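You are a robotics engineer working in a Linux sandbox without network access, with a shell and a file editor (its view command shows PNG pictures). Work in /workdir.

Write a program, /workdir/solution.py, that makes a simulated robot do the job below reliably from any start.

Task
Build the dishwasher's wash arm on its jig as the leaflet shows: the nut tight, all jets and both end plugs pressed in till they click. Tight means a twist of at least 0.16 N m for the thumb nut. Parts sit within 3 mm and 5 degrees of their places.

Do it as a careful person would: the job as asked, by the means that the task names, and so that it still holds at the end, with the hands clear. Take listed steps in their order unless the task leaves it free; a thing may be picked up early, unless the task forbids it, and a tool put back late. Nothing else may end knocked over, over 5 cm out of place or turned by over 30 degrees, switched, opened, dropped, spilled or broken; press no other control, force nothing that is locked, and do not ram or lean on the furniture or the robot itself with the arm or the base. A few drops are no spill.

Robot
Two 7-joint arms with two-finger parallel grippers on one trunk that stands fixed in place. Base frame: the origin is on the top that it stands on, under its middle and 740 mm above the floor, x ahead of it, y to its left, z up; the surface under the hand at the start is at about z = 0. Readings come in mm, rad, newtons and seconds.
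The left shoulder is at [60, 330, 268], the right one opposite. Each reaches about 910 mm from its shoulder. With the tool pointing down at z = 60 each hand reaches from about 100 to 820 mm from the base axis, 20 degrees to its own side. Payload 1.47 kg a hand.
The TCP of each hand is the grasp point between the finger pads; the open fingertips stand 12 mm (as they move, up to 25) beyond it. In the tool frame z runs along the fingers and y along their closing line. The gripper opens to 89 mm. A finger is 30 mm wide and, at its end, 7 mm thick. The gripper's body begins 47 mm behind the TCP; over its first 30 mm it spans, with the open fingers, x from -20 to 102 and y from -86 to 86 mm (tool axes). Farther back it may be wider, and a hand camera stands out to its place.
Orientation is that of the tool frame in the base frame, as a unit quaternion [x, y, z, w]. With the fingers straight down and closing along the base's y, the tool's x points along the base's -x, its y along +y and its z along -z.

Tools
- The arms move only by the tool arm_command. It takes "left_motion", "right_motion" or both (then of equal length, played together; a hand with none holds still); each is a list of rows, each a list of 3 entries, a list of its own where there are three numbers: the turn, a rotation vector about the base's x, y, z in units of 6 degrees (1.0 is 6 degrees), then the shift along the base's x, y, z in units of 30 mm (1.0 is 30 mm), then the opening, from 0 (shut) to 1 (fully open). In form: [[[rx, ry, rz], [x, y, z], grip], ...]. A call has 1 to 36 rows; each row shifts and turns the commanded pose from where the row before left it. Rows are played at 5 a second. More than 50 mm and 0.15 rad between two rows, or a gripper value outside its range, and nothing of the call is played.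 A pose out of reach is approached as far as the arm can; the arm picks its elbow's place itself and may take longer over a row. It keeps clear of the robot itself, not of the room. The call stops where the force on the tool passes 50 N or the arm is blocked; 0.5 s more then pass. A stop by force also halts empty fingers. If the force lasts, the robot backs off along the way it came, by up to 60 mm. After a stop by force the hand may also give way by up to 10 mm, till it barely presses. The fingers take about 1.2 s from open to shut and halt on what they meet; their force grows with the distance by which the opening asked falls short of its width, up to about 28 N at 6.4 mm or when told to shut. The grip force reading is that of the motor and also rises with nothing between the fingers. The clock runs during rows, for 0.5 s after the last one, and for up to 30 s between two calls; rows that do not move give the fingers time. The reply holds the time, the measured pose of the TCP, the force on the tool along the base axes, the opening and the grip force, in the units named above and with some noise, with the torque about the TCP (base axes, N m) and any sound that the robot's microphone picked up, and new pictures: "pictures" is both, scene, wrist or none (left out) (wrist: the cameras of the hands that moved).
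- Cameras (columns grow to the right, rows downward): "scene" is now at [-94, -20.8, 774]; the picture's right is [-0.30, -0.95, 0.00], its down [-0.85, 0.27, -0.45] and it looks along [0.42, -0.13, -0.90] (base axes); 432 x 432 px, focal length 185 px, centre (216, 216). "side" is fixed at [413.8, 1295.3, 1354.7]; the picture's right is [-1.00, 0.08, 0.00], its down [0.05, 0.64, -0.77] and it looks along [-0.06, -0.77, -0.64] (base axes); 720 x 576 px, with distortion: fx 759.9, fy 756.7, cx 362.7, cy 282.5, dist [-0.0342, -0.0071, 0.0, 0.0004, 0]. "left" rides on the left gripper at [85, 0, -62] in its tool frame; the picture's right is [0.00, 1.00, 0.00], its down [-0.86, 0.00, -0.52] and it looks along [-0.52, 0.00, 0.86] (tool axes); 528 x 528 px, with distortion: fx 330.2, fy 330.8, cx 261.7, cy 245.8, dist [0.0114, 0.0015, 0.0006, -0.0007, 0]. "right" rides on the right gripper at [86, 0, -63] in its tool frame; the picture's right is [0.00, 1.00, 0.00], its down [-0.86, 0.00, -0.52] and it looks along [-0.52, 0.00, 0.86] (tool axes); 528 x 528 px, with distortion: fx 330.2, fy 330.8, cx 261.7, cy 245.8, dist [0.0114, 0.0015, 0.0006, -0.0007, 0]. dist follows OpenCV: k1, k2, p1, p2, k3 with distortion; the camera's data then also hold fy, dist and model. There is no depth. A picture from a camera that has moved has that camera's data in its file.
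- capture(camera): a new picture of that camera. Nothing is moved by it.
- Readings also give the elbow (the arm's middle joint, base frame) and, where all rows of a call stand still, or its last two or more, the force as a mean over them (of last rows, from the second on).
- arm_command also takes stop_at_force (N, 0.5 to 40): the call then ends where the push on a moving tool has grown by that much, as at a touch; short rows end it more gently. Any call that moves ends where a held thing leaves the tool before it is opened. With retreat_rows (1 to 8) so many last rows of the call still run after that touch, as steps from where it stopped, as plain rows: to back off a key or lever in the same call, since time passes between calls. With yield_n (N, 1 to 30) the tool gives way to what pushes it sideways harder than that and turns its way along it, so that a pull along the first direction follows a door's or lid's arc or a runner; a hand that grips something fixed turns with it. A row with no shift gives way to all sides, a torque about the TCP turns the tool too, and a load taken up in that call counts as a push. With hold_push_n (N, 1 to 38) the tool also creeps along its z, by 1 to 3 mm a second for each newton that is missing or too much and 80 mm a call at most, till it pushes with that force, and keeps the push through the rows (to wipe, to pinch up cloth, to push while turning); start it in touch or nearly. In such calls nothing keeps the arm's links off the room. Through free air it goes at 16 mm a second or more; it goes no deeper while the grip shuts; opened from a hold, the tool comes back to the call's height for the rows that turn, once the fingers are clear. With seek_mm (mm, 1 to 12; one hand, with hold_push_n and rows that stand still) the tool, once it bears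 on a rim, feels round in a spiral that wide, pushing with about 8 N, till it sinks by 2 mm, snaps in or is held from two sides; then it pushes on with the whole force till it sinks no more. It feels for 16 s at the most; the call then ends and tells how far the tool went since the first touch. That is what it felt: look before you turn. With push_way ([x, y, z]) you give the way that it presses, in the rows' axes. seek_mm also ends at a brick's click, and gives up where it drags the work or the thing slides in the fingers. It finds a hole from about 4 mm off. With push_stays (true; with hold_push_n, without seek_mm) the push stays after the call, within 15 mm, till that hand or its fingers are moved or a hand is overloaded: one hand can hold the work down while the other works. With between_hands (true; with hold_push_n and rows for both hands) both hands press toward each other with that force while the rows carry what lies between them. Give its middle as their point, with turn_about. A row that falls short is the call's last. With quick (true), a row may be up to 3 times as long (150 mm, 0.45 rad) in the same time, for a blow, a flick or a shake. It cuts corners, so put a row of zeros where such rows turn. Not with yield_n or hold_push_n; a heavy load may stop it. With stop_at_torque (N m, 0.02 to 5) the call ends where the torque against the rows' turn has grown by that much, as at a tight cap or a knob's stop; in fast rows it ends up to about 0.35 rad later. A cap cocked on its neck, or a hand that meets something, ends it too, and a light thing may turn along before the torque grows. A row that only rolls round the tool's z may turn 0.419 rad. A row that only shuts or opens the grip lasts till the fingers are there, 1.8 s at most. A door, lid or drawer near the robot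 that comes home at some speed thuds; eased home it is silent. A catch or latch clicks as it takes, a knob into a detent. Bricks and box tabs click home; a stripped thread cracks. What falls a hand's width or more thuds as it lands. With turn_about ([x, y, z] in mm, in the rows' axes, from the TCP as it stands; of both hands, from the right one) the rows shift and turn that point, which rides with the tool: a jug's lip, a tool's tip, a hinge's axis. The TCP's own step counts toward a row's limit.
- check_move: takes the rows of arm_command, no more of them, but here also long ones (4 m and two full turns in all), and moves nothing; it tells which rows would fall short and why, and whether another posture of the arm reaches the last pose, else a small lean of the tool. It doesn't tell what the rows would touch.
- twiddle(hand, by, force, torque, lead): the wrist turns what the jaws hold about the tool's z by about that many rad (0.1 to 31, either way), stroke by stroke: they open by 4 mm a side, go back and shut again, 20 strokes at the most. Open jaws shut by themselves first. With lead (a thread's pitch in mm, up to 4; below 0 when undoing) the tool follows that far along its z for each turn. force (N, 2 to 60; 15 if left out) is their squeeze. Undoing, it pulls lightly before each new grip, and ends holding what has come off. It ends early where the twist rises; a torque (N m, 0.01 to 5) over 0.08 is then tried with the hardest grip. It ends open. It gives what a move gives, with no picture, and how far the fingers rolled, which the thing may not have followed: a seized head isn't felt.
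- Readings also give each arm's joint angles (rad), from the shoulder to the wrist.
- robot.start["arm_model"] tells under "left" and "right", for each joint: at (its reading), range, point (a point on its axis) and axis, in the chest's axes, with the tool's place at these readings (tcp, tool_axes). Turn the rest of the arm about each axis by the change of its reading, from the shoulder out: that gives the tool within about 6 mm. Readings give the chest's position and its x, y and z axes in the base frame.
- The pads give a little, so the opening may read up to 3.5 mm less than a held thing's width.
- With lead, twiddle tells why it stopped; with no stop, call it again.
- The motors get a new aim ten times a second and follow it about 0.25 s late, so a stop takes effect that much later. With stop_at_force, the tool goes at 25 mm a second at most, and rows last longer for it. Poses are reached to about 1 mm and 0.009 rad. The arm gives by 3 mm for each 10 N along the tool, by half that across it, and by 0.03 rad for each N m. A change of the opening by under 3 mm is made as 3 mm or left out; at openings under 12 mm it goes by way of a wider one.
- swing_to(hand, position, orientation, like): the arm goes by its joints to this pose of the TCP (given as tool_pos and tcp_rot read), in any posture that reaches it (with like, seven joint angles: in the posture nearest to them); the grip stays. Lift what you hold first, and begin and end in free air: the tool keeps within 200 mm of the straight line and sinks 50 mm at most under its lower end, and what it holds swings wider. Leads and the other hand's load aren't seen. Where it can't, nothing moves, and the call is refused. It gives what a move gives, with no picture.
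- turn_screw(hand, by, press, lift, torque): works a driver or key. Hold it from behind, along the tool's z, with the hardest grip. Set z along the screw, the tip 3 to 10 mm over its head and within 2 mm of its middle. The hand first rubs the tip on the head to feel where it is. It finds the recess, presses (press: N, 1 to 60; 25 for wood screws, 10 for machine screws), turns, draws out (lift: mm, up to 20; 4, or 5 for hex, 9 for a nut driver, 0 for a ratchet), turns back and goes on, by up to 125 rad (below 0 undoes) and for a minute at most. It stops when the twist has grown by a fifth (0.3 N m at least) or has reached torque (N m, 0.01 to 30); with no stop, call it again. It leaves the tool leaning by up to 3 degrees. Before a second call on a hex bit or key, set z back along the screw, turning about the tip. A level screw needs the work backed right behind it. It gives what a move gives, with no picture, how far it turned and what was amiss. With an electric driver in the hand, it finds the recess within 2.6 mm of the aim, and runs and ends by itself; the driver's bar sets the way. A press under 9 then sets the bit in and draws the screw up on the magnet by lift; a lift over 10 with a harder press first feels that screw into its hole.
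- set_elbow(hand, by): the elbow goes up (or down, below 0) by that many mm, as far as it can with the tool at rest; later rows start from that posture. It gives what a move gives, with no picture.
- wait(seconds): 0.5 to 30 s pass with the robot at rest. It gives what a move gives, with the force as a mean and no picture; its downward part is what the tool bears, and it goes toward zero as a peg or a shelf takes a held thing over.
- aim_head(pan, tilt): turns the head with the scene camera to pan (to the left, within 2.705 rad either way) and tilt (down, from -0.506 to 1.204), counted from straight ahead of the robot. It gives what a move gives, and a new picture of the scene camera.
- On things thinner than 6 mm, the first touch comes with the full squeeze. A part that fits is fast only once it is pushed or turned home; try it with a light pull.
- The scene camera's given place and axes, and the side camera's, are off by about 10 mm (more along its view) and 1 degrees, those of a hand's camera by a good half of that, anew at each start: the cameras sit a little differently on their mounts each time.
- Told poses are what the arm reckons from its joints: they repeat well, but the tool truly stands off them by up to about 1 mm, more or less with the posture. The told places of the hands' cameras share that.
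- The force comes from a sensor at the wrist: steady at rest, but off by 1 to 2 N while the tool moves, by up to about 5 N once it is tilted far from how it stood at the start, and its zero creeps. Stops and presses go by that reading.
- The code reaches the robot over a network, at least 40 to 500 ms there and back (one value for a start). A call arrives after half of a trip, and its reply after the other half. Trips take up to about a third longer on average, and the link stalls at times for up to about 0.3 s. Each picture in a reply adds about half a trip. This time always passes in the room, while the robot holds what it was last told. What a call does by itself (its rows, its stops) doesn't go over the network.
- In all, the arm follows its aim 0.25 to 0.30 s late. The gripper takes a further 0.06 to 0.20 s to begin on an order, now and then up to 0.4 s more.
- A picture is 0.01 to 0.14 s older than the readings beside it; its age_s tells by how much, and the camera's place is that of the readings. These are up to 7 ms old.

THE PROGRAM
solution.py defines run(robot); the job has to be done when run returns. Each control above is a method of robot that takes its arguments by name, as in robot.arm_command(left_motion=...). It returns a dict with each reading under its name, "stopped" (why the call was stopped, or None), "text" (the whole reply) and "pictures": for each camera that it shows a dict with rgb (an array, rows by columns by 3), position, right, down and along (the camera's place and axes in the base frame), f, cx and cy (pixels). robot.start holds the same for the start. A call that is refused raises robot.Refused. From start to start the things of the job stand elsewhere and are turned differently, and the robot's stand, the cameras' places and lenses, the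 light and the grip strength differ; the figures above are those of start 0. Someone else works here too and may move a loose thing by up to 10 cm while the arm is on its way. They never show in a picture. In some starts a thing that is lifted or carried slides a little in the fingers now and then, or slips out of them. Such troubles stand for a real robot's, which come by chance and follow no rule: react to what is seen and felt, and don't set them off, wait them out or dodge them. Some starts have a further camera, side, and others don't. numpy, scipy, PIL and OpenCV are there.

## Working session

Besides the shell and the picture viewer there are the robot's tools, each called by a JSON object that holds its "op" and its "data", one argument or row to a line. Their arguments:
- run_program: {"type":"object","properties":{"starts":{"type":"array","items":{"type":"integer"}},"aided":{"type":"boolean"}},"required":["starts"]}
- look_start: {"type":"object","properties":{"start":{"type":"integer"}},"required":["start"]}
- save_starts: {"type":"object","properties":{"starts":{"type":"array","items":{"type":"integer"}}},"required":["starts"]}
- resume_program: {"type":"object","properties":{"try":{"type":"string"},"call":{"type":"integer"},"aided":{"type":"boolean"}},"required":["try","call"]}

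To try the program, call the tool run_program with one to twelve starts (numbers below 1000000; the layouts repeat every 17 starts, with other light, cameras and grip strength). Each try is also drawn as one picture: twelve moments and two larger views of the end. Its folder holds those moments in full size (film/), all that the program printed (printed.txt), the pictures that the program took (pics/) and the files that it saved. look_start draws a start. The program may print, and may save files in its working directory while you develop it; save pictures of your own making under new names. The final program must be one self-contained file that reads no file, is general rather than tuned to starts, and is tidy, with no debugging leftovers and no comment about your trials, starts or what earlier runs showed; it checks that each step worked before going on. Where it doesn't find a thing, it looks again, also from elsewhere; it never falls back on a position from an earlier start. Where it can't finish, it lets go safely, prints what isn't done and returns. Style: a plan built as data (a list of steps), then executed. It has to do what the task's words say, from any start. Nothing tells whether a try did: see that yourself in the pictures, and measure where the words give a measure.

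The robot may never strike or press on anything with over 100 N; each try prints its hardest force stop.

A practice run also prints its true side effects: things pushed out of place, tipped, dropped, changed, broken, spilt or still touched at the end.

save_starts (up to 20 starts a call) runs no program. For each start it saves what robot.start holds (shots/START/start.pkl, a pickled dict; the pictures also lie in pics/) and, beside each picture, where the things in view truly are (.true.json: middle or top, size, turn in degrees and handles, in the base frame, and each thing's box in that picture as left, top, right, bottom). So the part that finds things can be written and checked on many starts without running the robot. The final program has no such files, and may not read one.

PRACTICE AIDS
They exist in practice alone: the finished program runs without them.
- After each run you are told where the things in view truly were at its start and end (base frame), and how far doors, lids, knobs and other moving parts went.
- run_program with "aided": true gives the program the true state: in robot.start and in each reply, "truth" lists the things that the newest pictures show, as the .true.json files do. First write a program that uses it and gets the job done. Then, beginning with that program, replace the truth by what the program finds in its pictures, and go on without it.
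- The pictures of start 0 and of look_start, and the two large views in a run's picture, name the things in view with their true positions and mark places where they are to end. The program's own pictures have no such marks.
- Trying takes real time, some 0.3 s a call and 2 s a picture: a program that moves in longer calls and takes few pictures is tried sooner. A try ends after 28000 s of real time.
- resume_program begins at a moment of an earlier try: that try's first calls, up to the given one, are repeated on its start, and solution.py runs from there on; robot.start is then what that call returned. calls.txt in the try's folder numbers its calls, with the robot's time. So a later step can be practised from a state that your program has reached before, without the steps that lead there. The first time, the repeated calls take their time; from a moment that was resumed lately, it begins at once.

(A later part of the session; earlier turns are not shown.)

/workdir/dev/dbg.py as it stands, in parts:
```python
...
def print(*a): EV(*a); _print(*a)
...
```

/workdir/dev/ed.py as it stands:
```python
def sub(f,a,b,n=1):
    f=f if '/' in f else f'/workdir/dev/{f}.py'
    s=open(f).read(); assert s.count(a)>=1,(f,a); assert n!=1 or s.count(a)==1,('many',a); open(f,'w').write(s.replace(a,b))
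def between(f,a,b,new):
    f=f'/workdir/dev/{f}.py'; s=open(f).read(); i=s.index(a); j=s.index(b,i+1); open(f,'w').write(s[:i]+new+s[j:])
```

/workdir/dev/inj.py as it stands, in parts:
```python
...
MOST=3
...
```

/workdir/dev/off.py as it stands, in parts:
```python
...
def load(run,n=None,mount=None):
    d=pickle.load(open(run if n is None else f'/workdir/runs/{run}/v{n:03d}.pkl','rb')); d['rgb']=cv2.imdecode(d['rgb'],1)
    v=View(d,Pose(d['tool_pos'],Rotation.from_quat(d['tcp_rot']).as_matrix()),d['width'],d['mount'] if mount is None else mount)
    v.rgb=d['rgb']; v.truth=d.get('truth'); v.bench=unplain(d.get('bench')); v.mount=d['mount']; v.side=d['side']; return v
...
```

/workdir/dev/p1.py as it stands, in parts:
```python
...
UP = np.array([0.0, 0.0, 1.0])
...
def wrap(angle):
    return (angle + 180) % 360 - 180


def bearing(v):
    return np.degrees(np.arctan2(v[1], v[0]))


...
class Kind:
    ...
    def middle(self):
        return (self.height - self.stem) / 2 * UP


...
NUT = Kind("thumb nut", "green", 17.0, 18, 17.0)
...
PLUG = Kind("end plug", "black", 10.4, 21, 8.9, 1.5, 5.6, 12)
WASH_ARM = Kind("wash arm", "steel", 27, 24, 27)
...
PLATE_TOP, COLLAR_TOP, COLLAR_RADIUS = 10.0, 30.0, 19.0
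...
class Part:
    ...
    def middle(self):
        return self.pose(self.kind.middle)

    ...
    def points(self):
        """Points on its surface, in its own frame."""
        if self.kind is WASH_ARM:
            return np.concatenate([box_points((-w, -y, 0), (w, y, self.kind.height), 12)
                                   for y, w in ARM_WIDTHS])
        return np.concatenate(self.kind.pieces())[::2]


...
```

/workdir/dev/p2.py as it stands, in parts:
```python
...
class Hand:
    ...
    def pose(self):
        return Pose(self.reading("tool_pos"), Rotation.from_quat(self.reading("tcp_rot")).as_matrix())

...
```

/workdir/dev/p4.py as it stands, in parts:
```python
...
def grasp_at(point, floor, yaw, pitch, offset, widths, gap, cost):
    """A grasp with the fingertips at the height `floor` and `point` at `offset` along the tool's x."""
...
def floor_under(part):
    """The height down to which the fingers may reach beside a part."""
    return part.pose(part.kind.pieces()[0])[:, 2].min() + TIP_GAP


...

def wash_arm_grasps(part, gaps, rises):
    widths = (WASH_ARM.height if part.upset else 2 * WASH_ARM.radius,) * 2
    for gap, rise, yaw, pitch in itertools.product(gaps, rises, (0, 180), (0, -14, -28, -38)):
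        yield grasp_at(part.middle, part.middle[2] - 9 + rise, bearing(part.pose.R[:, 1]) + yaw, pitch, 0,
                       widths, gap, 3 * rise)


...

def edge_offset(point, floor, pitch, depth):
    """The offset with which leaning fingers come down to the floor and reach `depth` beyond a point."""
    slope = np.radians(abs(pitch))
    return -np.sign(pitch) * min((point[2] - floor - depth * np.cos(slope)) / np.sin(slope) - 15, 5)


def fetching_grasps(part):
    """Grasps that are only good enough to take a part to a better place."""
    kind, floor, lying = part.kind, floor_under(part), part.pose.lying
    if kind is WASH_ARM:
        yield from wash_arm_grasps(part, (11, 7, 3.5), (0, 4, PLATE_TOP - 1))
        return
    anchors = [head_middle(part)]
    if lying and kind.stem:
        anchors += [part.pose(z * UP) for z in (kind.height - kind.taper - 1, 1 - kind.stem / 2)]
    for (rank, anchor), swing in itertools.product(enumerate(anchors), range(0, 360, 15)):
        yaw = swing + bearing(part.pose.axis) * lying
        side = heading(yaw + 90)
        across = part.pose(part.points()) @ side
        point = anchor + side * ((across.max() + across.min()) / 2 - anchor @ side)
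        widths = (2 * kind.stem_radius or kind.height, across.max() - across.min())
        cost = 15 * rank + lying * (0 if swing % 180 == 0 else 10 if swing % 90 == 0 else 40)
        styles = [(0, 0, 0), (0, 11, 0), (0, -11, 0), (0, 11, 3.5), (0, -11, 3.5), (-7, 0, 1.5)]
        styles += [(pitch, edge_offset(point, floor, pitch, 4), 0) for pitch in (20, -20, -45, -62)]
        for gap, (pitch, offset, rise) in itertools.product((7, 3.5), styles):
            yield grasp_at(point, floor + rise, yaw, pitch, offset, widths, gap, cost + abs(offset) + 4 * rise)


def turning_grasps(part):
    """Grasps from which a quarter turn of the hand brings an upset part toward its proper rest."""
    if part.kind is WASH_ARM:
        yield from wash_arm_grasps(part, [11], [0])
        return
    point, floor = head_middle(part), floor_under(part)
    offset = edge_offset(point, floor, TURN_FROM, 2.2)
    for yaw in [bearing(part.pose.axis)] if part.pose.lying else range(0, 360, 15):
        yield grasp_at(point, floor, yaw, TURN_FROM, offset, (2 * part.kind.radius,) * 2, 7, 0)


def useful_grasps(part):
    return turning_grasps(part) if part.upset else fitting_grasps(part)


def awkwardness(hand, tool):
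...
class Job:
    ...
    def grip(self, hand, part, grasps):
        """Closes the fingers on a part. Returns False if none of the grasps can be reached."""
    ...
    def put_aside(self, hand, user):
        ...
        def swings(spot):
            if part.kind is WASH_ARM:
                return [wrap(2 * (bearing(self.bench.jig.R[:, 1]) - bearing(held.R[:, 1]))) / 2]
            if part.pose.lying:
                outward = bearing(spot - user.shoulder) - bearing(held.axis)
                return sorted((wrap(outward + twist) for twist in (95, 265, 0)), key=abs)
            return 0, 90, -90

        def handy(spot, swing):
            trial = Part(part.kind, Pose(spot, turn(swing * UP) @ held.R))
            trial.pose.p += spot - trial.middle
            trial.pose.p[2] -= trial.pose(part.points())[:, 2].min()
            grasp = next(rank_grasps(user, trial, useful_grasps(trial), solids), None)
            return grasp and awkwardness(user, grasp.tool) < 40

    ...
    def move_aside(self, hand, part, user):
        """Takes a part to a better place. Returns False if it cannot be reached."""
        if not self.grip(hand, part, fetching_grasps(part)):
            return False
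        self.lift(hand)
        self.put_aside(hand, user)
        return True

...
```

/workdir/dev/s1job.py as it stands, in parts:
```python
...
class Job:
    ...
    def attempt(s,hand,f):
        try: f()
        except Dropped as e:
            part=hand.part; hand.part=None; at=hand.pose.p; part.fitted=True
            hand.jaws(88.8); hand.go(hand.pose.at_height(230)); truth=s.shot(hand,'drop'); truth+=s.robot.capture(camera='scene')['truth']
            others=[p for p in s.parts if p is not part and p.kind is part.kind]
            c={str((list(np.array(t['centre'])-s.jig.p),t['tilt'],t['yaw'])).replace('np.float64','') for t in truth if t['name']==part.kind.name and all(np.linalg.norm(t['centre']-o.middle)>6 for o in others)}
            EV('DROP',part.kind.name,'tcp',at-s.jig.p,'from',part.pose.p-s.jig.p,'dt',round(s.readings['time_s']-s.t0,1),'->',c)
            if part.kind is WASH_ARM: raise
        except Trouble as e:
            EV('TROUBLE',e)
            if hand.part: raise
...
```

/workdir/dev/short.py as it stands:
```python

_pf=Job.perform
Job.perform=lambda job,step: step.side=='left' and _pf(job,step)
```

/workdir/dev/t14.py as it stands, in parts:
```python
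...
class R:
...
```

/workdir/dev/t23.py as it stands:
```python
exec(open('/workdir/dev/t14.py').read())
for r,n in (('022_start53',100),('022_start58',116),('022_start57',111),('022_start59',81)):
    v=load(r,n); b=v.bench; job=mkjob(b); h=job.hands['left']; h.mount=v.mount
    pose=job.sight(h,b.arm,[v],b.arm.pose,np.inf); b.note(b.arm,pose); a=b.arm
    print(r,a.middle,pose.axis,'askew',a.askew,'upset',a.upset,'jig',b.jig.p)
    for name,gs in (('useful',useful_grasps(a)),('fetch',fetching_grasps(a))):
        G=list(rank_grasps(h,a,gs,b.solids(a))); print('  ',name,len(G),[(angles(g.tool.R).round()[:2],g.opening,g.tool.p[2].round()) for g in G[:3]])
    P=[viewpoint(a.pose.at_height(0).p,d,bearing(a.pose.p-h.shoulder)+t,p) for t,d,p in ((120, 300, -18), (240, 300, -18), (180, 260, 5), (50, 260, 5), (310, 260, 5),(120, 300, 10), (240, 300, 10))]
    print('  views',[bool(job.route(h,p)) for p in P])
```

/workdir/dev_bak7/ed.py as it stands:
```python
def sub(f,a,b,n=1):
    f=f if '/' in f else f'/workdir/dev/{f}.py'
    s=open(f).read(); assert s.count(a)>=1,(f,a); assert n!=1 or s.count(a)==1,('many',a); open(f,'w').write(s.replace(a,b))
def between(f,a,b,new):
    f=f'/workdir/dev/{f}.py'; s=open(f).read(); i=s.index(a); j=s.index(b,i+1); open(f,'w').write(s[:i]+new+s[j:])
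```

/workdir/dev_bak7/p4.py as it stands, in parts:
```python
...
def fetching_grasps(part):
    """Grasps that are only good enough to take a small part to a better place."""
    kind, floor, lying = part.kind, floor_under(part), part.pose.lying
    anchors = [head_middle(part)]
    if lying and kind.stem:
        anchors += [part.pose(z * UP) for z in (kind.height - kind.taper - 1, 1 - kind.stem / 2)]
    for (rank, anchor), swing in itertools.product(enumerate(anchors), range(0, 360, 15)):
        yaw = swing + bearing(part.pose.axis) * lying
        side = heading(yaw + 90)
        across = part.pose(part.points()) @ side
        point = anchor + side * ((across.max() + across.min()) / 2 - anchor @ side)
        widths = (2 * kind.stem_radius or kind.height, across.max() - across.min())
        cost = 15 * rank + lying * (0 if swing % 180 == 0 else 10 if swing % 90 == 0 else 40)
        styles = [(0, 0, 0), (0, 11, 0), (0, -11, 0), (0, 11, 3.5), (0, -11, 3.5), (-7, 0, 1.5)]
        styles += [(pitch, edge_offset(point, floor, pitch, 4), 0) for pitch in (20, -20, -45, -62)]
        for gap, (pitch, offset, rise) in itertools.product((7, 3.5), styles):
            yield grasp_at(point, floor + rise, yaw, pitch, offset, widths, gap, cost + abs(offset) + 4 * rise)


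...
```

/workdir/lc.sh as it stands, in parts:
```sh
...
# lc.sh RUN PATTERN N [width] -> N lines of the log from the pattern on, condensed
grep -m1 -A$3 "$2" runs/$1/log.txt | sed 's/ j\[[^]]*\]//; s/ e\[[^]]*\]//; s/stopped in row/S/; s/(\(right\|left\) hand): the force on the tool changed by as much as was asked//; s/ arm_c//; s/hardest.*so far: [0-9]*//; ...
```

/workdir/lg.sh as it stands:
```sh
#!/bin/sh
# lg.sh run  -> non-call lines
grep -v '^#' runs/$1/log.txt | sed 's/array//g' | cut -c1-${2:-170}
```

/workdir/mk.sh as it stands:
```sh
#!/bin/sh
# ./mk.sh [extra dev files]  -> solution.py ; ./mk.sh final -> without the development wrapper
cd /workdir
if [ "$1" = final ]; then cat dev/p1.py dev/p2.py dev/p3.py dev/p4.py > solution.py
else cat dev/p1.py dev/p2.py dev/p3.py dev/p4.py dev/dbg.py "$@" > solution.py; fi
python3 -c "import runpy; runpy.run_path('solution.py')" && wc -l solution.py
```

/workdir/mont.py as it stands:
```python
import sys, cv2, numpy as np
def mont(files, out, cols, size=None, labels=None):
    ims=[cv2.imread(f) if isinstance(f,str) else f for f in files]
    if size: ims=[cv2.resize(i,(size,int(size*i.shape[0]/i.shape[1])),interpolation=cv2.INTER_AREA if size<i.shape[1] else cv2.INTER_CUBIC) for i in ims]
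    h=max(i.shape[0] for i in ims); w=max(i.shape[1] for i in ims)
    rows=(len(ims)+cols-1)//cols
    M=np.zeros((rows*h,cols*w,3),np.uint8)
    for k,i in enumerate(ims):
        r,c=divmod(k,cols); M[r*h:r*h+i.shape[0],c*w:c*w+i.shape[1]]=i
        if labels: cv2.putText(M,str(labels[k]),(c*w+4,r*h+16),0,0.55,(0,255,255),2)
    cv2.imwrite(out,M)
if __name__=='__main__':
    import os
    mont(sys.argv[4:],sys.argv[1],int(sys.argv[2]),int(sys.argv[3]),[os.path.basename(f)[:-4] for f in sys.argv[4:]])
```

```bash
cd /workdir && cat > /tmp/e4.py <<'E'
exec(open('/workdir/dev/ed.py').read())
between('p4','def wash_arm_grasps(','def edge_offset(','''def wash_arm_grasps(part):
    """Grasps across the middle of the wash arm. They lean or stay high where the jig is in the way."""
    widths = (WASH_ARM.height if part.upset else 2 * WASH_ARM.radius,) * 2
    for gap, rise, yaw, pitch in itertools.product((7, 4), (0, 4, 9), (0, 180), (0, -14, -28, -38)):
        yield grasp_at(part.middle, part.middle[2] - 9 + rise, bearing(part.pose.R[:, 1]) + yaw, pitch, 0,
                       widths, gap, 3 * rise)


def fitting_grasps(part):
    """Grasps that leave free the faces on which a small part is fitted."""
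    kind, floor, widths = part.kind, floor_under(part), (2 * part.kind.radius,) * 2
    for gap in (7, 3.5):
        if kind is PLUG:
            for yaw, offset in ((180, -17), (0, 17)):
                yield grasp_at(part.pose.p, floor, bearing(part.pose.axis) + yaw, 0, offset,
                               widths, gap, 20 * (offset > 0))
        else:
            for yaw, pitch in itertools.product(range(0, 360, 15), (0,) if kind is NUT else (0, -12, -24)):
                yield grasp_at(part.pose(4 * UP), floor + 2.2 * (kind is NUT), yaw, pitch, pitch / 2.4,
                               widths, gap, abs(wrap(yaw - 90)) / 15)


''')
sub('p4','''    """Grasps that are only good enough to take a part to a better place."""
    kind, floor, lying = part.kind, floor_under(part), part.pose.lying
    if kind is WASH_ARM:
        yield from wash_arm_grasps(part, (11, 7, 3.5), (0, 4, PLATE_TOP - 1))
        return
''','''    """Grasps that are only good enough to take a small part to a better place."""
    kind, floor, lying = part.kind, floor_under(part), part.pose.lying
''')
sub('p4','''    if part.kind is WASH_ARM:
        yield from wash_arm_grasps(part, [11], [0])
        return
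''','')
sub('p4','''def useful_grasps(part):
''','''def useful_grasps(part):
    if part.kind is WASH_ARM:
        return [] if part.askew and not part.upset else wash_arm_grasps(part)
''')
sub('p4','''        if not self.grip(hand, part, fetching_grasps(part)):''','''        if not self.grip(hand, part, wash_arm_grasps(part) if part.kind is WASH_ARM else fetching_grasps(part)):''')
sub('p4','''                return [wrap(2 * (bearing(self.bench.jig.R[:, 1]) - bearing(held.R[:, 1]))) / 2]''','''                along = wrap(2 * (bearing(self.bench.jig.R[:, 1]) - bearing(held.R[:, 1]))) / 2
                return along, along + 180, along - 20, along + 20''')
sub('p4','''            trial.pose.p[2] -= trial.pose(part.points())[:, 2].min()
''','''            trial.pose.p[2] -= trial.pose(part.points())[:, 2].min()
''')
E
python3 /tmp/e4.py; sed -i 's/fetching_grasps(a)/wash_arm_grasps(a)/' dev/t23.py; python3 dev/t23.py | sed 's/array//g; s/np.float64//g' | grep -v views; grep -n -A32 "def put_aside" dev/p4.py
```

```text
022_start53 [ 277.89 -245.42   21.49] [-0.   -0.05  1.  ] askew True upset False jig [ 380.18 -249.38    0.  ]
   useful 0 []
   fetch 36 [(([88., -0.]), 68, (35.0)), (([88., -0.]), 62, (35.0)), (([88., -0.]), 68, (39.0))]
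022_start58 [ 267.39 -259.84   27.52] [-1.   -0.02 -0.  ] askew True upset True jig [ 379.7  -250.06    0.  ]
   useful 36 [(([91., -0.]), 38, (44.0)), (([91., -0.]), 32, (44.0)), (([91., -0.]), 38, (48.0))]
   fetch 36 [(([91., -0.]), 38, (44.0)), (([91., -0.]), 32, (44.0)), (([91., -0.]), 38, (48.0))]
022_start57 [ 292.11 -247.05   12.  ] [0. 0. 1.] askew False upset False jig [ 380.46 -249.83    0.  ]
   useful 22 [(([ 85., -38.]), 68, (30.0)), (([-95., -28.]), 68, (29.0)), (([ 85., -38.]), 62, (30.0))]
   fetch 22 [(([ 85., -38.]), 68, (30.0)), (([-95., -28.]), 68, (29.0)), (([ 85., -38.]), 62, (30.0))]
022_start59 [ 308.98 -250.49   12.  ] [0. 0. 1.] askew False upset False jig [ 379.47 -249.97    0.  ]
   useful 8 [(([ 86., -28.]), 68, (38.0)), (([ 86., -38.]), 68, (39.0)), (([ 86., -28.]), 62, (38.0))]
   fetch 8 [(([ 86., -28.]), 68, (38.0)), (([ 86., -38.]), 68, (39.0)), (([ 86., -28.]), 62, (38.0))]
480:    def put_aside(self, hand, user):
481-        """Puts the held part where the hand `user` can go on with it, or else in any open place."""
482-        part, held = hand.part, hand.pose * hand.hold
483-        solids = self.bench.solids(part) + self.bench.assembly()
484-        spots = [spot for spot in self.bench.free_spots(hand) if np.linalg.norm((spot - part.middle)[:2]) > 30]
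485-
486-        def swings(spot):
487-            if part.kind is WASH_ARM:
488-                along = wrap(2 * (bearing(self.bench.jig.R[:, 1]) - bearing(held.R[:, 1]))) / 2
489-                return along, along + 180, along - 20, along + 20
490-            if part.pose.lying:
491-                outward = bearing(spot - user.shoulder) - bearing(held.axis)
492-                return sorted((wrap(outward + twist) for twist in (95, 265, 0)), key=abs)
493-            return 0, 90, -90
494-
495-        def handy(spot, swing):
496-            trial = Part(part.kind, Pose(spot, turn(swing * UP) @ held.R))
497-            trial.pose.p += spot - trial.middle
498-            trial.pose.p[2] -= trial.pose(part.points())[:, 2].min()
499-            grasp = next(rank_grasps(user, trial, useful_grasps(trial), solids), None)
500-            return grasp and awkwardness(user, grasp.tool) < 40
501-
502-        places = [(spot, swing) for spot in spots for swing in swings(spot)]
503-        for spot, swing in itertools.chain(itertools.islice((p for p in places if handy(*p)), 40), places):
504-            if self.set_down(hand, spot, turn(swing * UP) @ hand.pose.R):
505-                return
506-        raise Trouble(f"there is no place to put the {part.kind.name}")
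507-
508-    def move_aside(self, hand, part, user):
509-        """Takes a part to a better place. Returns False if it cannot be reached."""
510-        if not self.grip(hand, part, wash_arm_grasps(part) if part.kind is WASH_ARM else fetching_grasps(part)):
511-            return False
512-        self.lift(hand)
```

```bash
cd /workdir && cat > dev/injarm.py <<'E'

INJ="CHANCE={'wash arm':0.75,'thumb nut':0.6}; MOST=3"
E
./mk.sh dev/injarm.py dev/inj.py dev/short.py
```

```text
1955 solution.py
```

{"op": "run_program", "data": {
  "starts": [57,59,65,66,67,68,69,70],
  "aided": true
}}

```text
start 57: the program ran to its end; ended at 312 s after 243 calls; force stops 0; side effects: none; picture: runs/024_start57/film.png
truly, at the start (base frame, mm): wash arm middle [284.0, -246.0, 12.0], turned -94.0 degrees; bearing ring middle [236.0, 88.0, 5.0], turned 103.0 degrees; bearing ring middle [181.0, -190.0, 5.0], turned -8.0 degrees; blue jet middle [299.0, -518.0, 19.0], turned -90.0 degrees; blue jet middle [343.0, -562.0, 19.0], turned -90.0 degrees; blue jet middle [387.0, -518.0, 19.0], turned -90.0 degrees; blue jet middle [387.0, -562.0, 19.0], turned -90.0 degrees; blue jet middle [431.0, -518.0, 19.0], turned -90.0 degrees; blue jet middle [299.0, -562.0, 19.0], turned -90.0 degrees; orange jet middle [343.0, -518.0, 19.0], turned -90.0 degrees; orange jet middle [431.0, -562.0, 19.0], turned -90.0 degrees; end plug middle [391.0, -53.0, 10.0], turned -105.0 degrees; end plug middle [473.0, -39.0, 10.0], turned -79.0 degrees; thumb nut middle [464.0, -180.0, 9.0], turned 62.0 degrees; wash arm leaflet middle [616.0, -276.0, 133.0], turned -87.0 degrees; pan support middle [395.0, 250.0, 31.0], turned -70.0 degrees
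truly, at the end (base frame, mm): wash arm middle [164.0, -259.0, 12.0], turned -67.0 degrees; bearing ring middle [236.0, 88.0, 5.0], turned 103.0 degrees; bearing ring middle [380.0, -250.0, 35.0], turned -8.0 degrees; blue jet middle [299.0, -518.0, 19.0], turned -90.0 degrees; blue jet middle [343.0, -562.0, 19.0], turned -90.0 degrees; blue jet middle [387.0, -518.0, 19.0], turned -90.0 degrees; blue jet middle [387.0, -562.0, 19.0], turned -90.0 degrees; blue jet middle [431.0, -518.0, 19.0], turned -90.0 degrees; blue jet middle [299.0, -562.0, 19.0], turned -90.0 degrees; orange jet middle [343.0, -518.0, 19.0], turned -90.0 degrees; orange jet middle [431.0, -562.0, 19.0], turned -90.0 degrees; end plug middle [321.0, 30.0, 10.0], turned -121.0 degrees; end plug middle [473.0, -39.0, 10.0], turned -79.0 degrees; thumb nut middle [420.0, 29.0, 9.0], turned 62.0 degrees; spill ring middle [395.0, 409.0, 9.0], turned -90.0 degrees; pan support middle [395.0, 250.0, 31.0], turned -70.0 degrees
wash arm: the wash arm slipped out
wash arm: a wash arm is nowhere to be seen
Not done: wash arm, upper ring, thumb nut, measure the wash arm's holes, find the jets, blue jet at 112 mm, blue jet at 77 mm, blue jet at 42 mm, blue jet at -42 mm, blue jet at -77 mm, blue jet at -112 mm, orange jet at 152 mm, orange jet at -152 mm, end plug at 190 mm, end plug at -190 mm

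start 59: the program ran to its end; ended at 568 s after 396 calls; force stops 0; side effects: none; picture: runs/024_start59/film.png
truly, at the start (base frame, mm): wash arm middle [232.0, -283.0, 12.0], turned -103.0 degrees; bearing ring middle [336.0, 124.0, 5.0], turned 146.0 degrees; bearing ring middle [106.0, -50.0, 5.0], turned 63.0 degrees; blue jet middle [299.0, -518.0, 19.0], turned -90.0 degrees; blue jet middle [343.0, -562.0, 19.0], turned -90.0 degrees; blue jet middle [387.0, -518.0, 19.0], turned -90.0 degrees; blue jet middle [387.0, -562.0, 19.0], turned -90.0 degrees; blue jet middle [431.0, -518.0, 19.0], turned -90.0 degrees; blue jet middle [299.0, -562.0, 19.0], turned -90.0 degrees; orange jet middle [343.0, -518.0, 19.0], turned -90.0 degrees; orange jet middle [431.0, -562.0, 19.0], turned -90.0 degrees; end plug middle [443.0, 28.0, 10.0], turned -96.0 degrees; end plug middle [552.0, 94.0, 10.0], turned -79.0 degrees; thumb nut middle [453.0, -120.0, 9.0], turned 103.0 degrees; wash arm leaflet middle [608.0, -297.0, 133.0], turned -87.0 degrees; pan support middle [395.0, 250.0, 31.0], turned -70.0 degrees
truly, at the end (base frame, mm): wash arm middle [380.0, -250.0, 51.0], turned -90.0 degrees; bearing ring middle [380.0, -250.0, 68.0], turned 93.0 degrees; blue jet middle [299.0, -518.0, 19.0], turned -90.0 degrees; blue jet middle [343.0, -562.0, 19.0], turned -90.0 degrees; blue jet middle [387.0, -518.0, 19.0], turned -90.0 degrees; blue jet middle [387.0, -562.0, 19.0], turned -90.0 degrees; blue jet middle [431.0, -518.0, 19.0], turned -90.0 degrees; blue jet middle [299.0, -562.0, 19.0], turned -90.0 degrees; orange jet middle [343.0, -518.0, 19.0], turned -90.0 degrees; orange jet middle [431.0, -562.0, 19.0], turned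 -90.0 degrees; end plug middle [443.0, 28.0, 10.0], turned -96.0 degrees; end plug middle [552.0, 94.0, 10.0], turned -79.0 degrees; thumb nut middle [380.0, -250.0, 82.0], turned -172.0 degrees; spill ring middle [395.0, 409.0, 9.0], turned -90.0 degrees; wash arm leaflet middle [608.0, -297.0, 133.0], turned -87.0 degrees; pan support middle [395.0, 250.0, 31.0], turned -70.0 degrees
wash arm: the wash arm slipped out
wash arm: the wash arm slipped out
wash arm: the wash arm slipped out
upper ring: the bearing ring slipped out
Not done: measure the wash arm's holes, find the jets, blue jet at 112 mm, blue jet at 77 mm, blue jet at 42 mm, blue jet at -42 mm, blue jet at -77 mm, blue jet at -112 mm, orange jet at 152 mm, orange jet at -152 mm, end plug at 190 mm, end plug at -190 mm

start 65: the program ran to its end; ended at 485 s after 216 calls; force stops 0; side effects: none; picture: runs/024_start65/film.png
truly, at the start (base frame, mm): wash arm middle [229.0, -254.0, 12.0], turned -91.0 degrees; bearing ring middle [366.0, -13.0, 5.0], turned -20.0 degrees; bearing ring middle [338.0, -65.0, 5.0], turned 87.0 degrees; blue jet middle [299.0, -518.0, 19.0], turned -90.0 degrees; blue jet middle [343.0, -562.0, 19.0], turned -90.0 degrees; blue jet middle [387.0, -518.0, 19.0], turned -90.0 degrees; blue jet middle [387.0, -562.0, 19.0], turned -90.0 degrees; blue jet middle [431.0, -518.0, 19.0], turned -90.0 degrees; blue jet middle [299.0, -562.0, 19.0], turned -90.0 degrees; orange jet middle [343.0, -518.0, 19.0], turned -90.0 degrees; orange jet middle [431.0, -562.0, 19.0], turned -90.0 degrees; end plug middle [447.0, 14.0, 10.0], turned -120.0 degrees; end plug middle [451.0, 114.0, 10.0], turned -32.0 degrees; thumb nut middle [459.0, -69.0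, 9.0], turned 44.0 degrees; wash arm leaflet middle [625.0, -209.0, 133.0], turned -91.0 degrees; pan support middle [395.0, 250.0, 31.0], turned -70.0 degrees
truly, at the end (base frame, mm): wash arm middle [380.0, -250.0, 51.0], turned -90.0 degrees; bearing ring middle [380.0, -250.0, 35.0], turned -19.0 degrees; bearing ring middle [380.0, -250.0, 68.0], turned 88.0 degrees; blue jet middle [299.0, -518.0, 19.0], turned -90.0 degrees; blue jet middle [343.0, -562.0, 19.0], turned -90.0 degrees; blue jet middle [387.0, -518.0, 19.0], turned -90.0 degrees; blue jet middle [387.0, -562.0, 19.0], turned -90.0 degrees; blue jet middle [431.0, -518.0, 19.0], turned -90.0 degrees; blue jet middle [299.0, -562.0, 19.0], turned -90.0 degrees; orange jet middle [343.0, -518.0, 19.0], turned -90.0 degrees; orange jet middle [431.0, -562.0, 19.0], turned -90.0 degrees; end plug middle [447.0, 14.0, 10.0], turned -120.0 degrees; end plug middle [451.0, 114.0, 10.0], turned -32.0 degrees; thumb nut middle [380.0, -250.0, 82.0], turned 126.0 degrees; spill ring middle [395.0, 409.0, 9.0], turned -90.0 degrees; pan support middle [395.0, 250.0, 31.0], turned -70.0 degrees
wash arm: the wash arm slipped out
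wash arm: the wash arm slipped out
wash arm: the left hand was stopped: stopped in row 7 (left hand): the arm was blocked (hand on something outside); the commanded pose is now the measured one
thumb nut: the fingers missed the thumb nut
Not done: measure the wash arm's holes, find the jets, blue jet at 112 mm, blue jet at 77 mm, blue jet at 42 mm, blue jet at -42 mm, blue jet at -77 mm, blue jet at -112 mm, orange jet at 152 mm, orange jet at -152 mm, end plug at 190 mm, end plug at -190 mm

start 66: the program ran to its end; ended at 612 s after 289 calls; force stops 0; side effects: none; picture: runs/024_start66/film.png
truly, at the start (base frame, mm): wash arm middle [293.0, -286.0, 12.0], turned -91.0 degrees; bearing ring middle [278.0, 25.0, 5.0], turned 158.0 degrees; bearing ring middle [183.0, -164.0, 5.0], turned 33.0 degrees; blue jet middle [299.0, -518.0, 19.0], turned -90.0 degrees; blue jet middle [343.0, -562.0, 19.0], turned -90.0 degrees; blue jet middle [387.0, -518.0, 19.0], turned -90.0 degrees; blue jet middle [387.0, -562.0, 19.0], turned -90.0 degrees; blue jet middle [431.0, -518.0, 19.0], turned -90.0 degrees; blue jet middle [299.0, -562.0, 19.0], turned -90.0 degrees; orange jet middle [343.0, -518.0, 19.0], turned -90.0 degrees; orange jet middle [431.0, -562.0, 19.0], turned -90.0 degrees; end plug middle [381.0, -75.0, 10.0], turned -94.0 degrees; end plug middle [481.0, 66.0, 10.0], turned -64.0 degrees; thumb nut middle [284.0, 118.0, 9.0], turned -151.0 degrees; wash arm leaflet middle [604.0, -187.0, 133.0], turned -91.0 degrees; pan support middle [395.0, 250.0, 31.0], turned -70.0 degrees
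truly, at the end (base frame, mm): wash arm middle [380.0, -250.0, 51.0], turned -90.0 degrees; bearing ring middle [380.0, -250.0, 68.0], turned -138.0 degrees; bearing ring middle [380.0, -250.0, 35.0], turned 32.0 degrees; blue jet middle [299.0, -518.0, 19.0], turned -90.0 degrees; blue jet middle [343.0, -562.0, 19.0], turned -90.0 degrees; blue jet middle [387.0, -518.0, 19.0], turned -90.0 degrees; blue jet middle [387.0, -562.0, 19.0], turned -90.0 degrees; blue jet middle [431.0, -518.0, 19.0], turned -90.0 degrees; blue jet middle [299.0, -562.0, 19.0], turned -90.0 degrees; orange jet middle [343.0, -518.0, 19.0], turned -90.0 degrees; orange jet middle [431.0, -562.0, 19.0], turned -90.0 degrees; end plug middle [380.0, 9.0, 10.0], turned -126.0 degrees; end plug middle [481.0, 66.0, 10.0], turned -64.0 degrees; thumb nut middle [380.0, -250.0, 82.0], turned -132.0 degrees; spill ring middle [395.0, 409.0, 9.0], turned -90.0 degrees; pan support middle [395.0, 250.0, 31.0], turned -70.0 degrees
wash arm: the wash arm slipped out
upper ring: the bearing ring slipped out
thumb nut: the thumb nut slipped out
thumb nut: the thumb nut slipped out
Not done: measure the wash arm's holes, find the jets, blue jet at 112 mm, blue jet at 77 mm, blue jet at 42 mm, blue jet at -42 mm, blue jet at -77 mm, blue jet at -112 mm, orange jet at 152 mm, orange jet at -152 mm, end plug at 190 mm, end plug at -190 mm

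start 67: the program ran to its end; ended at 347 s after 128 calls; force stops 0; side effects: none; picture: runs/024_start67/film.png
truly, at the start (base frame, mm): wash arm middle [197.0, -238.0, 12.0], turned -86.0 degrees; bearing ring middle [186.0, 4.0, 5.0], turned 135.0 degrees; bearing ring middle [470.0, 119.0, 5.0], turned -171.0 degrees; blue jet middle [249.0, -468.0, 19.0], turned -90.0 degrees; blue jet middle [293.0, -512.0, 19.0], turned -90.0 degrees; blue jet middle [337.0, -468.0, 19.0], turned -90.0 degrees; blue jet middle [337.0, -512.0, 19.0], turned -90.0 degrees; blue jet middle [381.0, -468.0, 19.0], turned -90.0 degrees; blue jet middle [249.0, -512.0, 19.0], turned -90.0 degrees; orange jet middle [293.0, -468.0, 19.0], turned -90.0 degrees; orange jet middle [381.0, -512.0, 19.0], turned -90.0 degrees; end plug middle [423.0, 63.0, 10.0], turned -116.0 degrees; end plug middle [399.0, 126.0, 10.0], turned -40.0 degrees; thumb nut middle [238.0, 109.0, 9.0], turned 130.0 degrees; wash arm leaflet middle [533.0, -208.0, 133.0], turned -84.0 degrees; pan support middle [345.0, 300.0, 31.0], turned -70.0 degrees
truly, at the end (base frame, mm): wash arm middle [330.0, -201.0, 51.0], turned -90.0 degrees; bearing ring middle [330.0, -200.0, 35.0], turned 134.0 degrees; bearing ring middle [330.0, -200.0, 68.0], turned -164.0 degrees; blue jet middle [249.0, -468.0, 19.0], turned -90.0 degrees; blue jet middle [293.0, -512.0, 19.0], turned -90.0 degrees; blue jet middle [337.0, -468.0, 19.0], turned -90.0 degrees; blue jet middle [337.0, -512.0, 19.0], turned -90.0 degrees; blue jet middle [381.0, -468.0, 19.0], turned -90.0 degrees; blue jet middle [249.0, -512.0, 19.0], turned -90.0 degrees; orange jet middle [293.0, -468.0, 19.0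], turned -90.0 degrees; orange jet middle [381.0, -512.0, 19.0], turned -90.0 degrees; end plug middle [423.0, 63.0, 10.0], turned -116.0 degrees; end plug middle [399.0, 126.0, 10.0], turned -40.0 degrees; thumb nut middle [330.0, -200.0, 82.0], turned 132.0 degrees; pan support middle [345.0, 300.0, 31.0], turned -70.0 degrees; spill ring middle [345.0, 459.0, 9.0], turned -90.0 degrees
Not done: measure the wash arm's holes, find the jets, blue jet at 112 mm, blue jet at 77 mm, blue jet at 42 mm, blue jet at -42 mm, blue jet at -77 mm, blue jet at -112 mm, orange jet at 152 mm, orange jet at -152 mm, end plug at 190 mm, end plug at -190 mm

start 68: the program ran to its end; ended at 536 s after 235 calls; force stops 0; side effects: none; picture: runs/024_start68/film.png
truly, at the start (base frame, mm): wash arm middle [241.0, -221.0, 12.0], turned -88.0 degrees; bearing ring middle [242.0, 63.0, 5.0], turned 36.0 degrees; bearing ring middle [147.0, 42.0, 5.0], turned -150.0 degrees; blue jet middle [249.0, -468.0, 19.0], turned -90.0 degrees; blue jet middle [293.0, -512.0, 19.0], turned -90.0 degrees; blue jet middle [337.0, -468.0, 19.0], turned -90.0 degrees; blue jet middle [337.0, -512.0, 19.0], turned -90.0 degrees; blue jet middle [381.0, -468.0, 19.0], turned -90.0 degrees; blue jet middle [249.0, -512.0, 19.0], turned -90.0 degrees; orange jet middle [293.0, -468.0, 19.0], turned -90.0 degrees; orange jet middle [381.0, -512.0, 19.0], turned -90.0 degrees; end plug middle [447.0, 33.0, 10.0], turned -94.0 degrees; end plug middle [495.0, 150.0, 10.0], turned -85.0 degrees; thumb nut middle [434.0, -157.0, 9.0], turned -172.0 degrees; wash arm leaflet middle [582.0, -138.0, 133.0], turned -90.0 degrees
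truly, at the end (base frame, mm): wash arm middle [329.0, -200.0, 51.0], turned -90.0 degrees; bearing ring middle [330.0, -200.0, 68.0], turned 150.0 degrees; blue jet middle [249.0, -468.0, 19.0], turned -90.0 degrees; blue jet middle [293.0, -512.0, 19.0], turned -90.0 degrees; blue jet middle [337.0, -468.0, 19.0], turned -90.0 degrees; blue jet middle [337.0, -512.0, 19.0], turned -90.0 degrees; blue jet middle [381.0, -468.0, 19.0], turned -90.0 degrees; blue jet middle [249.0, -512.0, 19.0], turned -90.0 degrees; orange jet middle [293.0, -468.0, 19.0], turned -90.0 degrees; orange jet middle [381.0, -512.0, 19.0], turned -90.0 degrees; end plug middle [447.0, 33.0, 10.0], turned -94.0 degrees; end plug middle [495.0, 150.0, 10.0], turned -85.0 degrees; thumb nut middle [330.0, -200.0, 82.0], turned -112.0 degrees; pan support middle [345.0, 300.0, 31.0], turned -70.0 degrees; spill ring middle [345.0, 459.0, 9.0], turned -90.0 degrees; small burner head middle [178.0, 390.0, 13.0], turned 75.0 degrees
wash arm: the wash arm slipped out
wash arm: the wash arm slipped out
wash arm: the fingers missed the wash arm
wash arm: the wash arm slipped out
wash arm: the wash arm slipped out
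thumb nut: the thumb nut has moved
Not done: measure the wash arm's holes, find the jets, blue jet at 112 mm, blue jet at 77 mm, blue jet at 42 mm, blue jet at -42 mm, blue jet at -77 mm, blue jet at -112 mm, orange jet at 152 mm, orange jet at -152 mm, end plug at 190 mm, end plug at -190 mm

start 69: the program ran to its end; ended at 594 s after 290 calls; force stops 0; side effects: none; picture: runs/024_start69/film.png
truly, at the start (base frame, mm): wash arm middle [214.0, -205.0, 12.0], turned -74.0 degrees; bearing ring middle [288.0, 26.0, 5.0], turned -147.0 degrees; bearing ring middle [105.0, 27.0, 5.0], turned -138.0 degrees; blue jet middle [299.0, -468.0, 19.0], turned -90.0 degrees; blue jet middle [343.0, -512.0, 19.0], turned -90.0 degrees; blue jet middle [387.0, -468.0, 19.0], turned -90.0 degrees; blue jet middle [387.0, -512.0, 19.0], turned -90.0 degrees; blue jet middle [431.0, -468.0, 19.0], turned -90.0 degrees; blue jet middle [299.0, -512.0, 19.0], turned -90.0 degrees; orange jet middle [343.0, -468.0, 19.0], turned -90.0 degrees; orange jet middle [431.0, -512.0, 19.0], turned -90.0 degrees; end plug middle [439.0, 21.0, 10.0], turned -114.0 degrees; end plug middle [470.0, 100.0, 10.0], turned -95.0 degrees; thumb nut middle [463.0, -62.0, 9.0], turned 79.0 degrees; wash arm leaflet middle [614.0, -91.0, 133.0], turned -87.0 degrees; pan support middle [395.0, 300.0, 31.0], turned -70.0 degrees
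truly, at the end (base frame, mm): wash arm middle [380.0, -200.0, 51.0], turned -90.0 degrees; bearing ring middle [380.0, -200.0, 35.0], turned -148.0 degrees; bearing ring middle [380.0, -200.0, 68.0], turned 121.0 degrees; blue jet middle [299.0, -468.0, 19.0], turned -90.0 degrees; blue jet middle [343.0, -512.0, 19.0], turned -90.0 degrees; blue jet middle [387.0, -468.0, 19.0], turned -90.0 degrees; blue jet middle [387.0, -512.0, 19.0], turned -90.0 degrees; blue jet middle [431.0, -468.0, 19.0], turned -90.0 degrees; blue jet middle [299.0, -512.0, 19.0], turned -90.0 degrees; orange jet middle [343.0, -468.0, 19.0], turned -90.0 degrees; orange jet middle [431.0, -512.0, 19.0], turned -90.0 degrees; end plug middle [380.0, 60.0, 10.0], turned -124.0 degrees; end plug middle [470.0, 100.0, 10.0], turned -95.0 degrees; thumb nut middle [380.0, -200.0, 82.0], turned 23.0 degrees; pan support middle [395.0, 300.0, 31.0], turned -70.0 degrees; spill ring middle [395.0, 459.0, 9.0], turned -90.0 degrees
thumb nut: the thumb nut slipped out
thumb nut: the thumb nut slipped out
thumb nut: the thumb nut slipped out
Not done: measure the wash arm's holes, find the jets, blue jet at 112 mm, blue jet at 77 mm, blue jet at 42 mm, blue jet at -42 mm, blue jet at -77 mm, blue jet at -112 mm, orange jet at 152 mm, orange jet at -152 mm, end plug at 190 mm, end plug at -190 mm

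start 70: the program ran to its end; ended at 343 s after 116 calls; force stops 0; side effects: none; picture: runs/024_start70/film.png
truly, at the start (base frame, mm): wash arm middle [206.0, -242.0, 12.0], turned 85.0 degrees; bearing ring middle [394.0, 52.0, 5.0], turned 98.0 degrees; bearing ring middle [214.0, 38.0, 5.0], turned -173.0 degrees; blue jet middle [299.0, -518.0, 19.0], turned -90.0 degrees; blue jet middle [343.0, -562.0, 19.0], turned -90.0 degrees; blue jet middle [387.0, -518.0, 19.0], turned -90.0 degrees; blue jet middle [387.0, -562.0, 19.0], turned -90.0 degrees; blue jet middle [431.0, -518.0, 19.0], turned -90.0 degrees; blue jet middle [299.0, -562.0, 19.0], turned -90.0 degrees; orange jet middle [343.0, -518.0, 19.0], turned -90.0 degrees; orange jet middle [431.0, -562.0, 19.0], turned -90.0 degrees; end plug middle [535.0, -31.0, 10.0], turned -146.0 degrees; end plug middle [445.0, 15.0, 10.0], turned -99.0 degrees; thumb nut middle [292.0, -71.0, 9.0], turned -148.0 degrees; wash arm leaflet middle [586.0, -311.0, 133.0], turned -92.0 degrees; pan support middle [395.0, 250.0, 31.0], turned -70.0 degrees
truly, at the end (base frame, mm): wash arm middle [380.0, -250.0, 51.0], turned 90.0 degrees; bearing ring middle [379.0, -250.0, 35.0], turned 97.0 degrees; bearing ring middle [380.0, -250.0, 68.0], turned -173.0 degrees; blue jet middle [299.0, -518.0, 19.0], turned -90.0 degrees; blue jet middle [343.0, -562.0, 19.0], turned -90.0 degrees; blue jet middle [387.0, -518.0, 19.0], turned -90.0 degrees; blue jet middle [387.0, -562.0, 19.0], turned -90.0 degrees; blue jet middle [431.0, -518.0, 19.0], turned -90.0 degrees; blue jet middle [299.0, -562.0, 19.0], turned -90.0 degrees; orange jet middle [343.0, -518.0, 19.0], turned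 -90.0 degrees; orange jet middle [431.0, -562.0, 19.0], turned -90.0 degrees; end plug middle [535.0, -31.0, 10.0], turned -146.0 degrees; end plug middle [445.0, 15.0, 10.0], turned -99.0 degrees; thumb nut middle [380.0, -250.0, 82.0], turned -170.0 degrees; wash arm leaflet middle [586.0, -311.0, 133.0], turned -92.0 degrees; spill ring middle [395.0, 409.0, 9.0], turned -90.0 degrees
wash arm: the wash arm slipped out
Not done: measure the wash arm's holes, find the jets, blue jet at 112 mm, blue jet at 77 mm, blue jet at 42 mm, blue jet at -42 mm, blue jet at -77 mm, blue jet at -112 mm, orange jet at 152 mm, orange jet at -152 mm, end plug at 190 mm, end plug at -190 mm
```

```bash
cd /workdir && cat > drops.sh <<'E'
#!/bin/sh
# drops.sh GLOB -> for each drop: where, and the next sighting
for d in runs/$1; do echo "-- ${d#runs/}"; ./lg.sh ${d#runs/} 300 | awk '/INJECTED/{inj=$0; next} /slipped out/{w=1; sub(/.*drop of/,"",inj); printf "%s %s -> ", (inj==""?"NATURAL "$0:""), inj; inj=""} w&&/^sight/&&!/None/{w=0; s=$0; sub(/ d\[.*err/," err",s); sub(/^sight [a-z ]*/,"",s); print s} /^!!/&&!/slipped/{print "   "$0; w=0}' | sed 's/  */ /g' | cut -c1-${2:-150} | uniq; done
E
chmod +x drops.sh; ./drops.sh '024*' | grep -v "Not done"; python3 - <<'E'
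exec(open('/workdir/dev/off.py').read())
f=sorted(glob.glob('/workdir/runs/024_start57/v*.pkl'))
for x in f[-30:]:
    T=[t for t in load(x).truth if t['name']=='wash arm']
    if T and T[0]['centre'][0]<200: print(x,T); break
E
grep -B7 -m1 "was blocked" runs/024_start65/log.txt | sed 's/ j\[[^]]*\]//; s/ e\[[^]]*\]//' | cut -c1-220
```

```text
-- 024_start57
 wash arm at [ 349. -248.6 150.4] -> !! wash arm: a wash arm is nowhere to be seen
-- 024_start59
 wash arm at [ 303.8 -247.3 125.5] -> [ 303.7 -250.5 0. ] ax[0. 0. 1.] err[-0.3 0.5 0. ] tilt0 yaw-90.0
 wash arm at [ 303.3 -264.1 62.2] -> [ 300.7 -251.1 0. ] ax[0. 0. 1.] err[-0.3 -0.1 0. ] tilt0 yaw-88.0
 wash arm at [ 280. -263.7 71.3] -> [ 274.1 -250. 0. ] ax[0. 0. 1.] err[-0.9 0. -0. ] tilt0 yaw-76.0
NATURAL !! upper ring: the bearing ring slipped out -> [ 309.6 -183.9 0. ] ax[0. 0. 1.] err[-0.4 0.1 -0.5] tilt0 yaw169.0
-- 024_start65
 wash arm at [ 289.1 -248.3 150.1] -> [ 287.3 -252.1 0. ] ax[0. 0. 1.] err[-0.7 -0.1 0. ] tilt0 yaw-91.0
 wash arm at [ 287.6 -252.6 70.8] -> [ 287.9 -251.9 0. ] ax[0. 0. 1.] err[-0.1 0.1 0. ] tilt0 yaw-91.0
 !! wash arm: the left hand was stopped: stopped in row 7 (left hand): the arm was blocked (hand on something outside); the commanded pose is now the 
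 !! thumb nut: the fingers missed the thumb nut
-- 024_start66
 wash arm at [ 293.3 -285.4 48.5] -> [ 280. -284.3 0. ] ax[0. 0. 1.] err[-0. -0.3 0. ] tilt0 yaw-93.0
NATURAL !! upper ring: the bearing ring slipped out -> [ 293.8 -113.8 0. ] ax[0. 0. 1.] err[-0.2 0.2 -0.5] tilt0 yaw162.0
 thumb nut at [286.4 84.7 75.1] -> [239.9 57.8 18. ] ax[ 0. -0. -1.] err[ 0.9 -0.2 0. ] tilt180 yaw28.0
NATURAL !! thumb nut: the thumb nut slipped out -> [299.7 79.7 18. ] ax[ 0. -0. -1.] err[-0.3 -0.3 0. ] tilt180 yaw33.0
-- 024_start67
-- 024_start68
 wash arm at [ 240.9 -222.5 72. ] -> [ 245.3 -221.4 0. ] ax[0. 0. 1.] err[ 0.3 -0.4 0. ] tilt0 yaw-85.0
NATURAL !! wash arm: the wash arm slipped out -> [ 282.9 -185.1 20.4] ax[-0.1 -0.1 1. ] err[-4.8 6.2 -3.6] tilt41 yaw-139.0
 !! wash arm: the fingers missed the wash arm
 wash arm at [ 330.8 -170.7 150.8] -> [ 300.8 -152.2 9.8] ax[-0.1 0. 1. ] err[ 0.2 -0.2 -1.2] tilt3 yaw179.0
 wash arm at [ 286.5 -151.9 126.5] -> [ 298.1 -148.8 9.1] ax[0. 0. 1.] err[ 0.2 0.2 -0.9] tilt0 yaw-176.0
 !! thumb nut: the thumb nut has moved
-- 024_start69
 thumb nut at [463.9 -61.5 74.9] -> [462.5 -61.8 0. ] ax[0. 0. 1.] err[-0.5 0.2 0. ] tilt0 yaw74.0
 thumb nut at [ 456.9 -182.7 74.8] -> [ 457.8 -186. -0. ] ax[0. 0. 1.] err[-0.2 -0. -0. ] tilt0 yaw131.0
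 thumb nut at [ 456.1 -187.1 75. ] -> [ 452.5 -105.7 17. ] ax[-0.2 -1. 0. ] err[-0.6 -4.4 8. ] tilt180 yaw-158.0
-- 024_start70
 wash arm at [ 380.3 -246.3 125.5] -> [ 380.1 -250.2 39. ] ax[0. 0. 1.] err[ 0.1 -0.2 0. ] tilt0 yaw90.0
/workdir/runs/024_start57/v101.pkl [{'name': 'wash arm', 'centre': [164.0, -259.0, 12.0], 'size': [380.0, 54.0, 24.0], 'yaw': -67.0, 'tilt': 180, 'foot_top_z': [0.0, 24.0]}]
adjust [7] [ 287.8 -252.3   -0. ] -0.7 [-0.28  3.39 -7.17 -0.49  0.59  0.39] 0.08
sight wash arm [ 287.8 -252.3    0. ] ax[0. 0. 1.] d[-0.  -0.4  0. ] err[-0.2 -0.3 -0. ] tilt0 yaw-91.0
#113 163.2 l arm_c n3  p[ 288.2 -252.2   52.5] a[89.2 -0.   0. ] F[-0.2  0.3  0. ] w61.5
#114 165.6 l arm_c n8 stop_at_force=6 p[ 287.5 -252.3   25.6] a[89.2 -0.2 -0. ] F[-0.1  0.2 -0.1] w61.5
#115 167.4 l arm_c n3  p[ 287.6 -252.3   25.9] a[89.4 -0.2 -0. ] F[-0.5  0.9  1. ] w54.0
gripped wash arm  [ 287.8 -252.3    0. ] ax [0. 0. 1.] tool [89.4 -0.2 -0. ] w 54.0
#116 168.8 l arm_c n3  p[ 287.2 -252.2   72.2] a[89.2 -0.2 -0. ] F[ 0.   0.6 -3.5] w54.0
#118 171.8 l arm_c n7  p[ 343.6 -252.   106.1] a[88.2  1.4  4.6] F[-2.3  1.4 -2.5] w54.0 stops so far: 1 stopped in row 7 (left hand): the arm was blocked (hand on something outside)
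```

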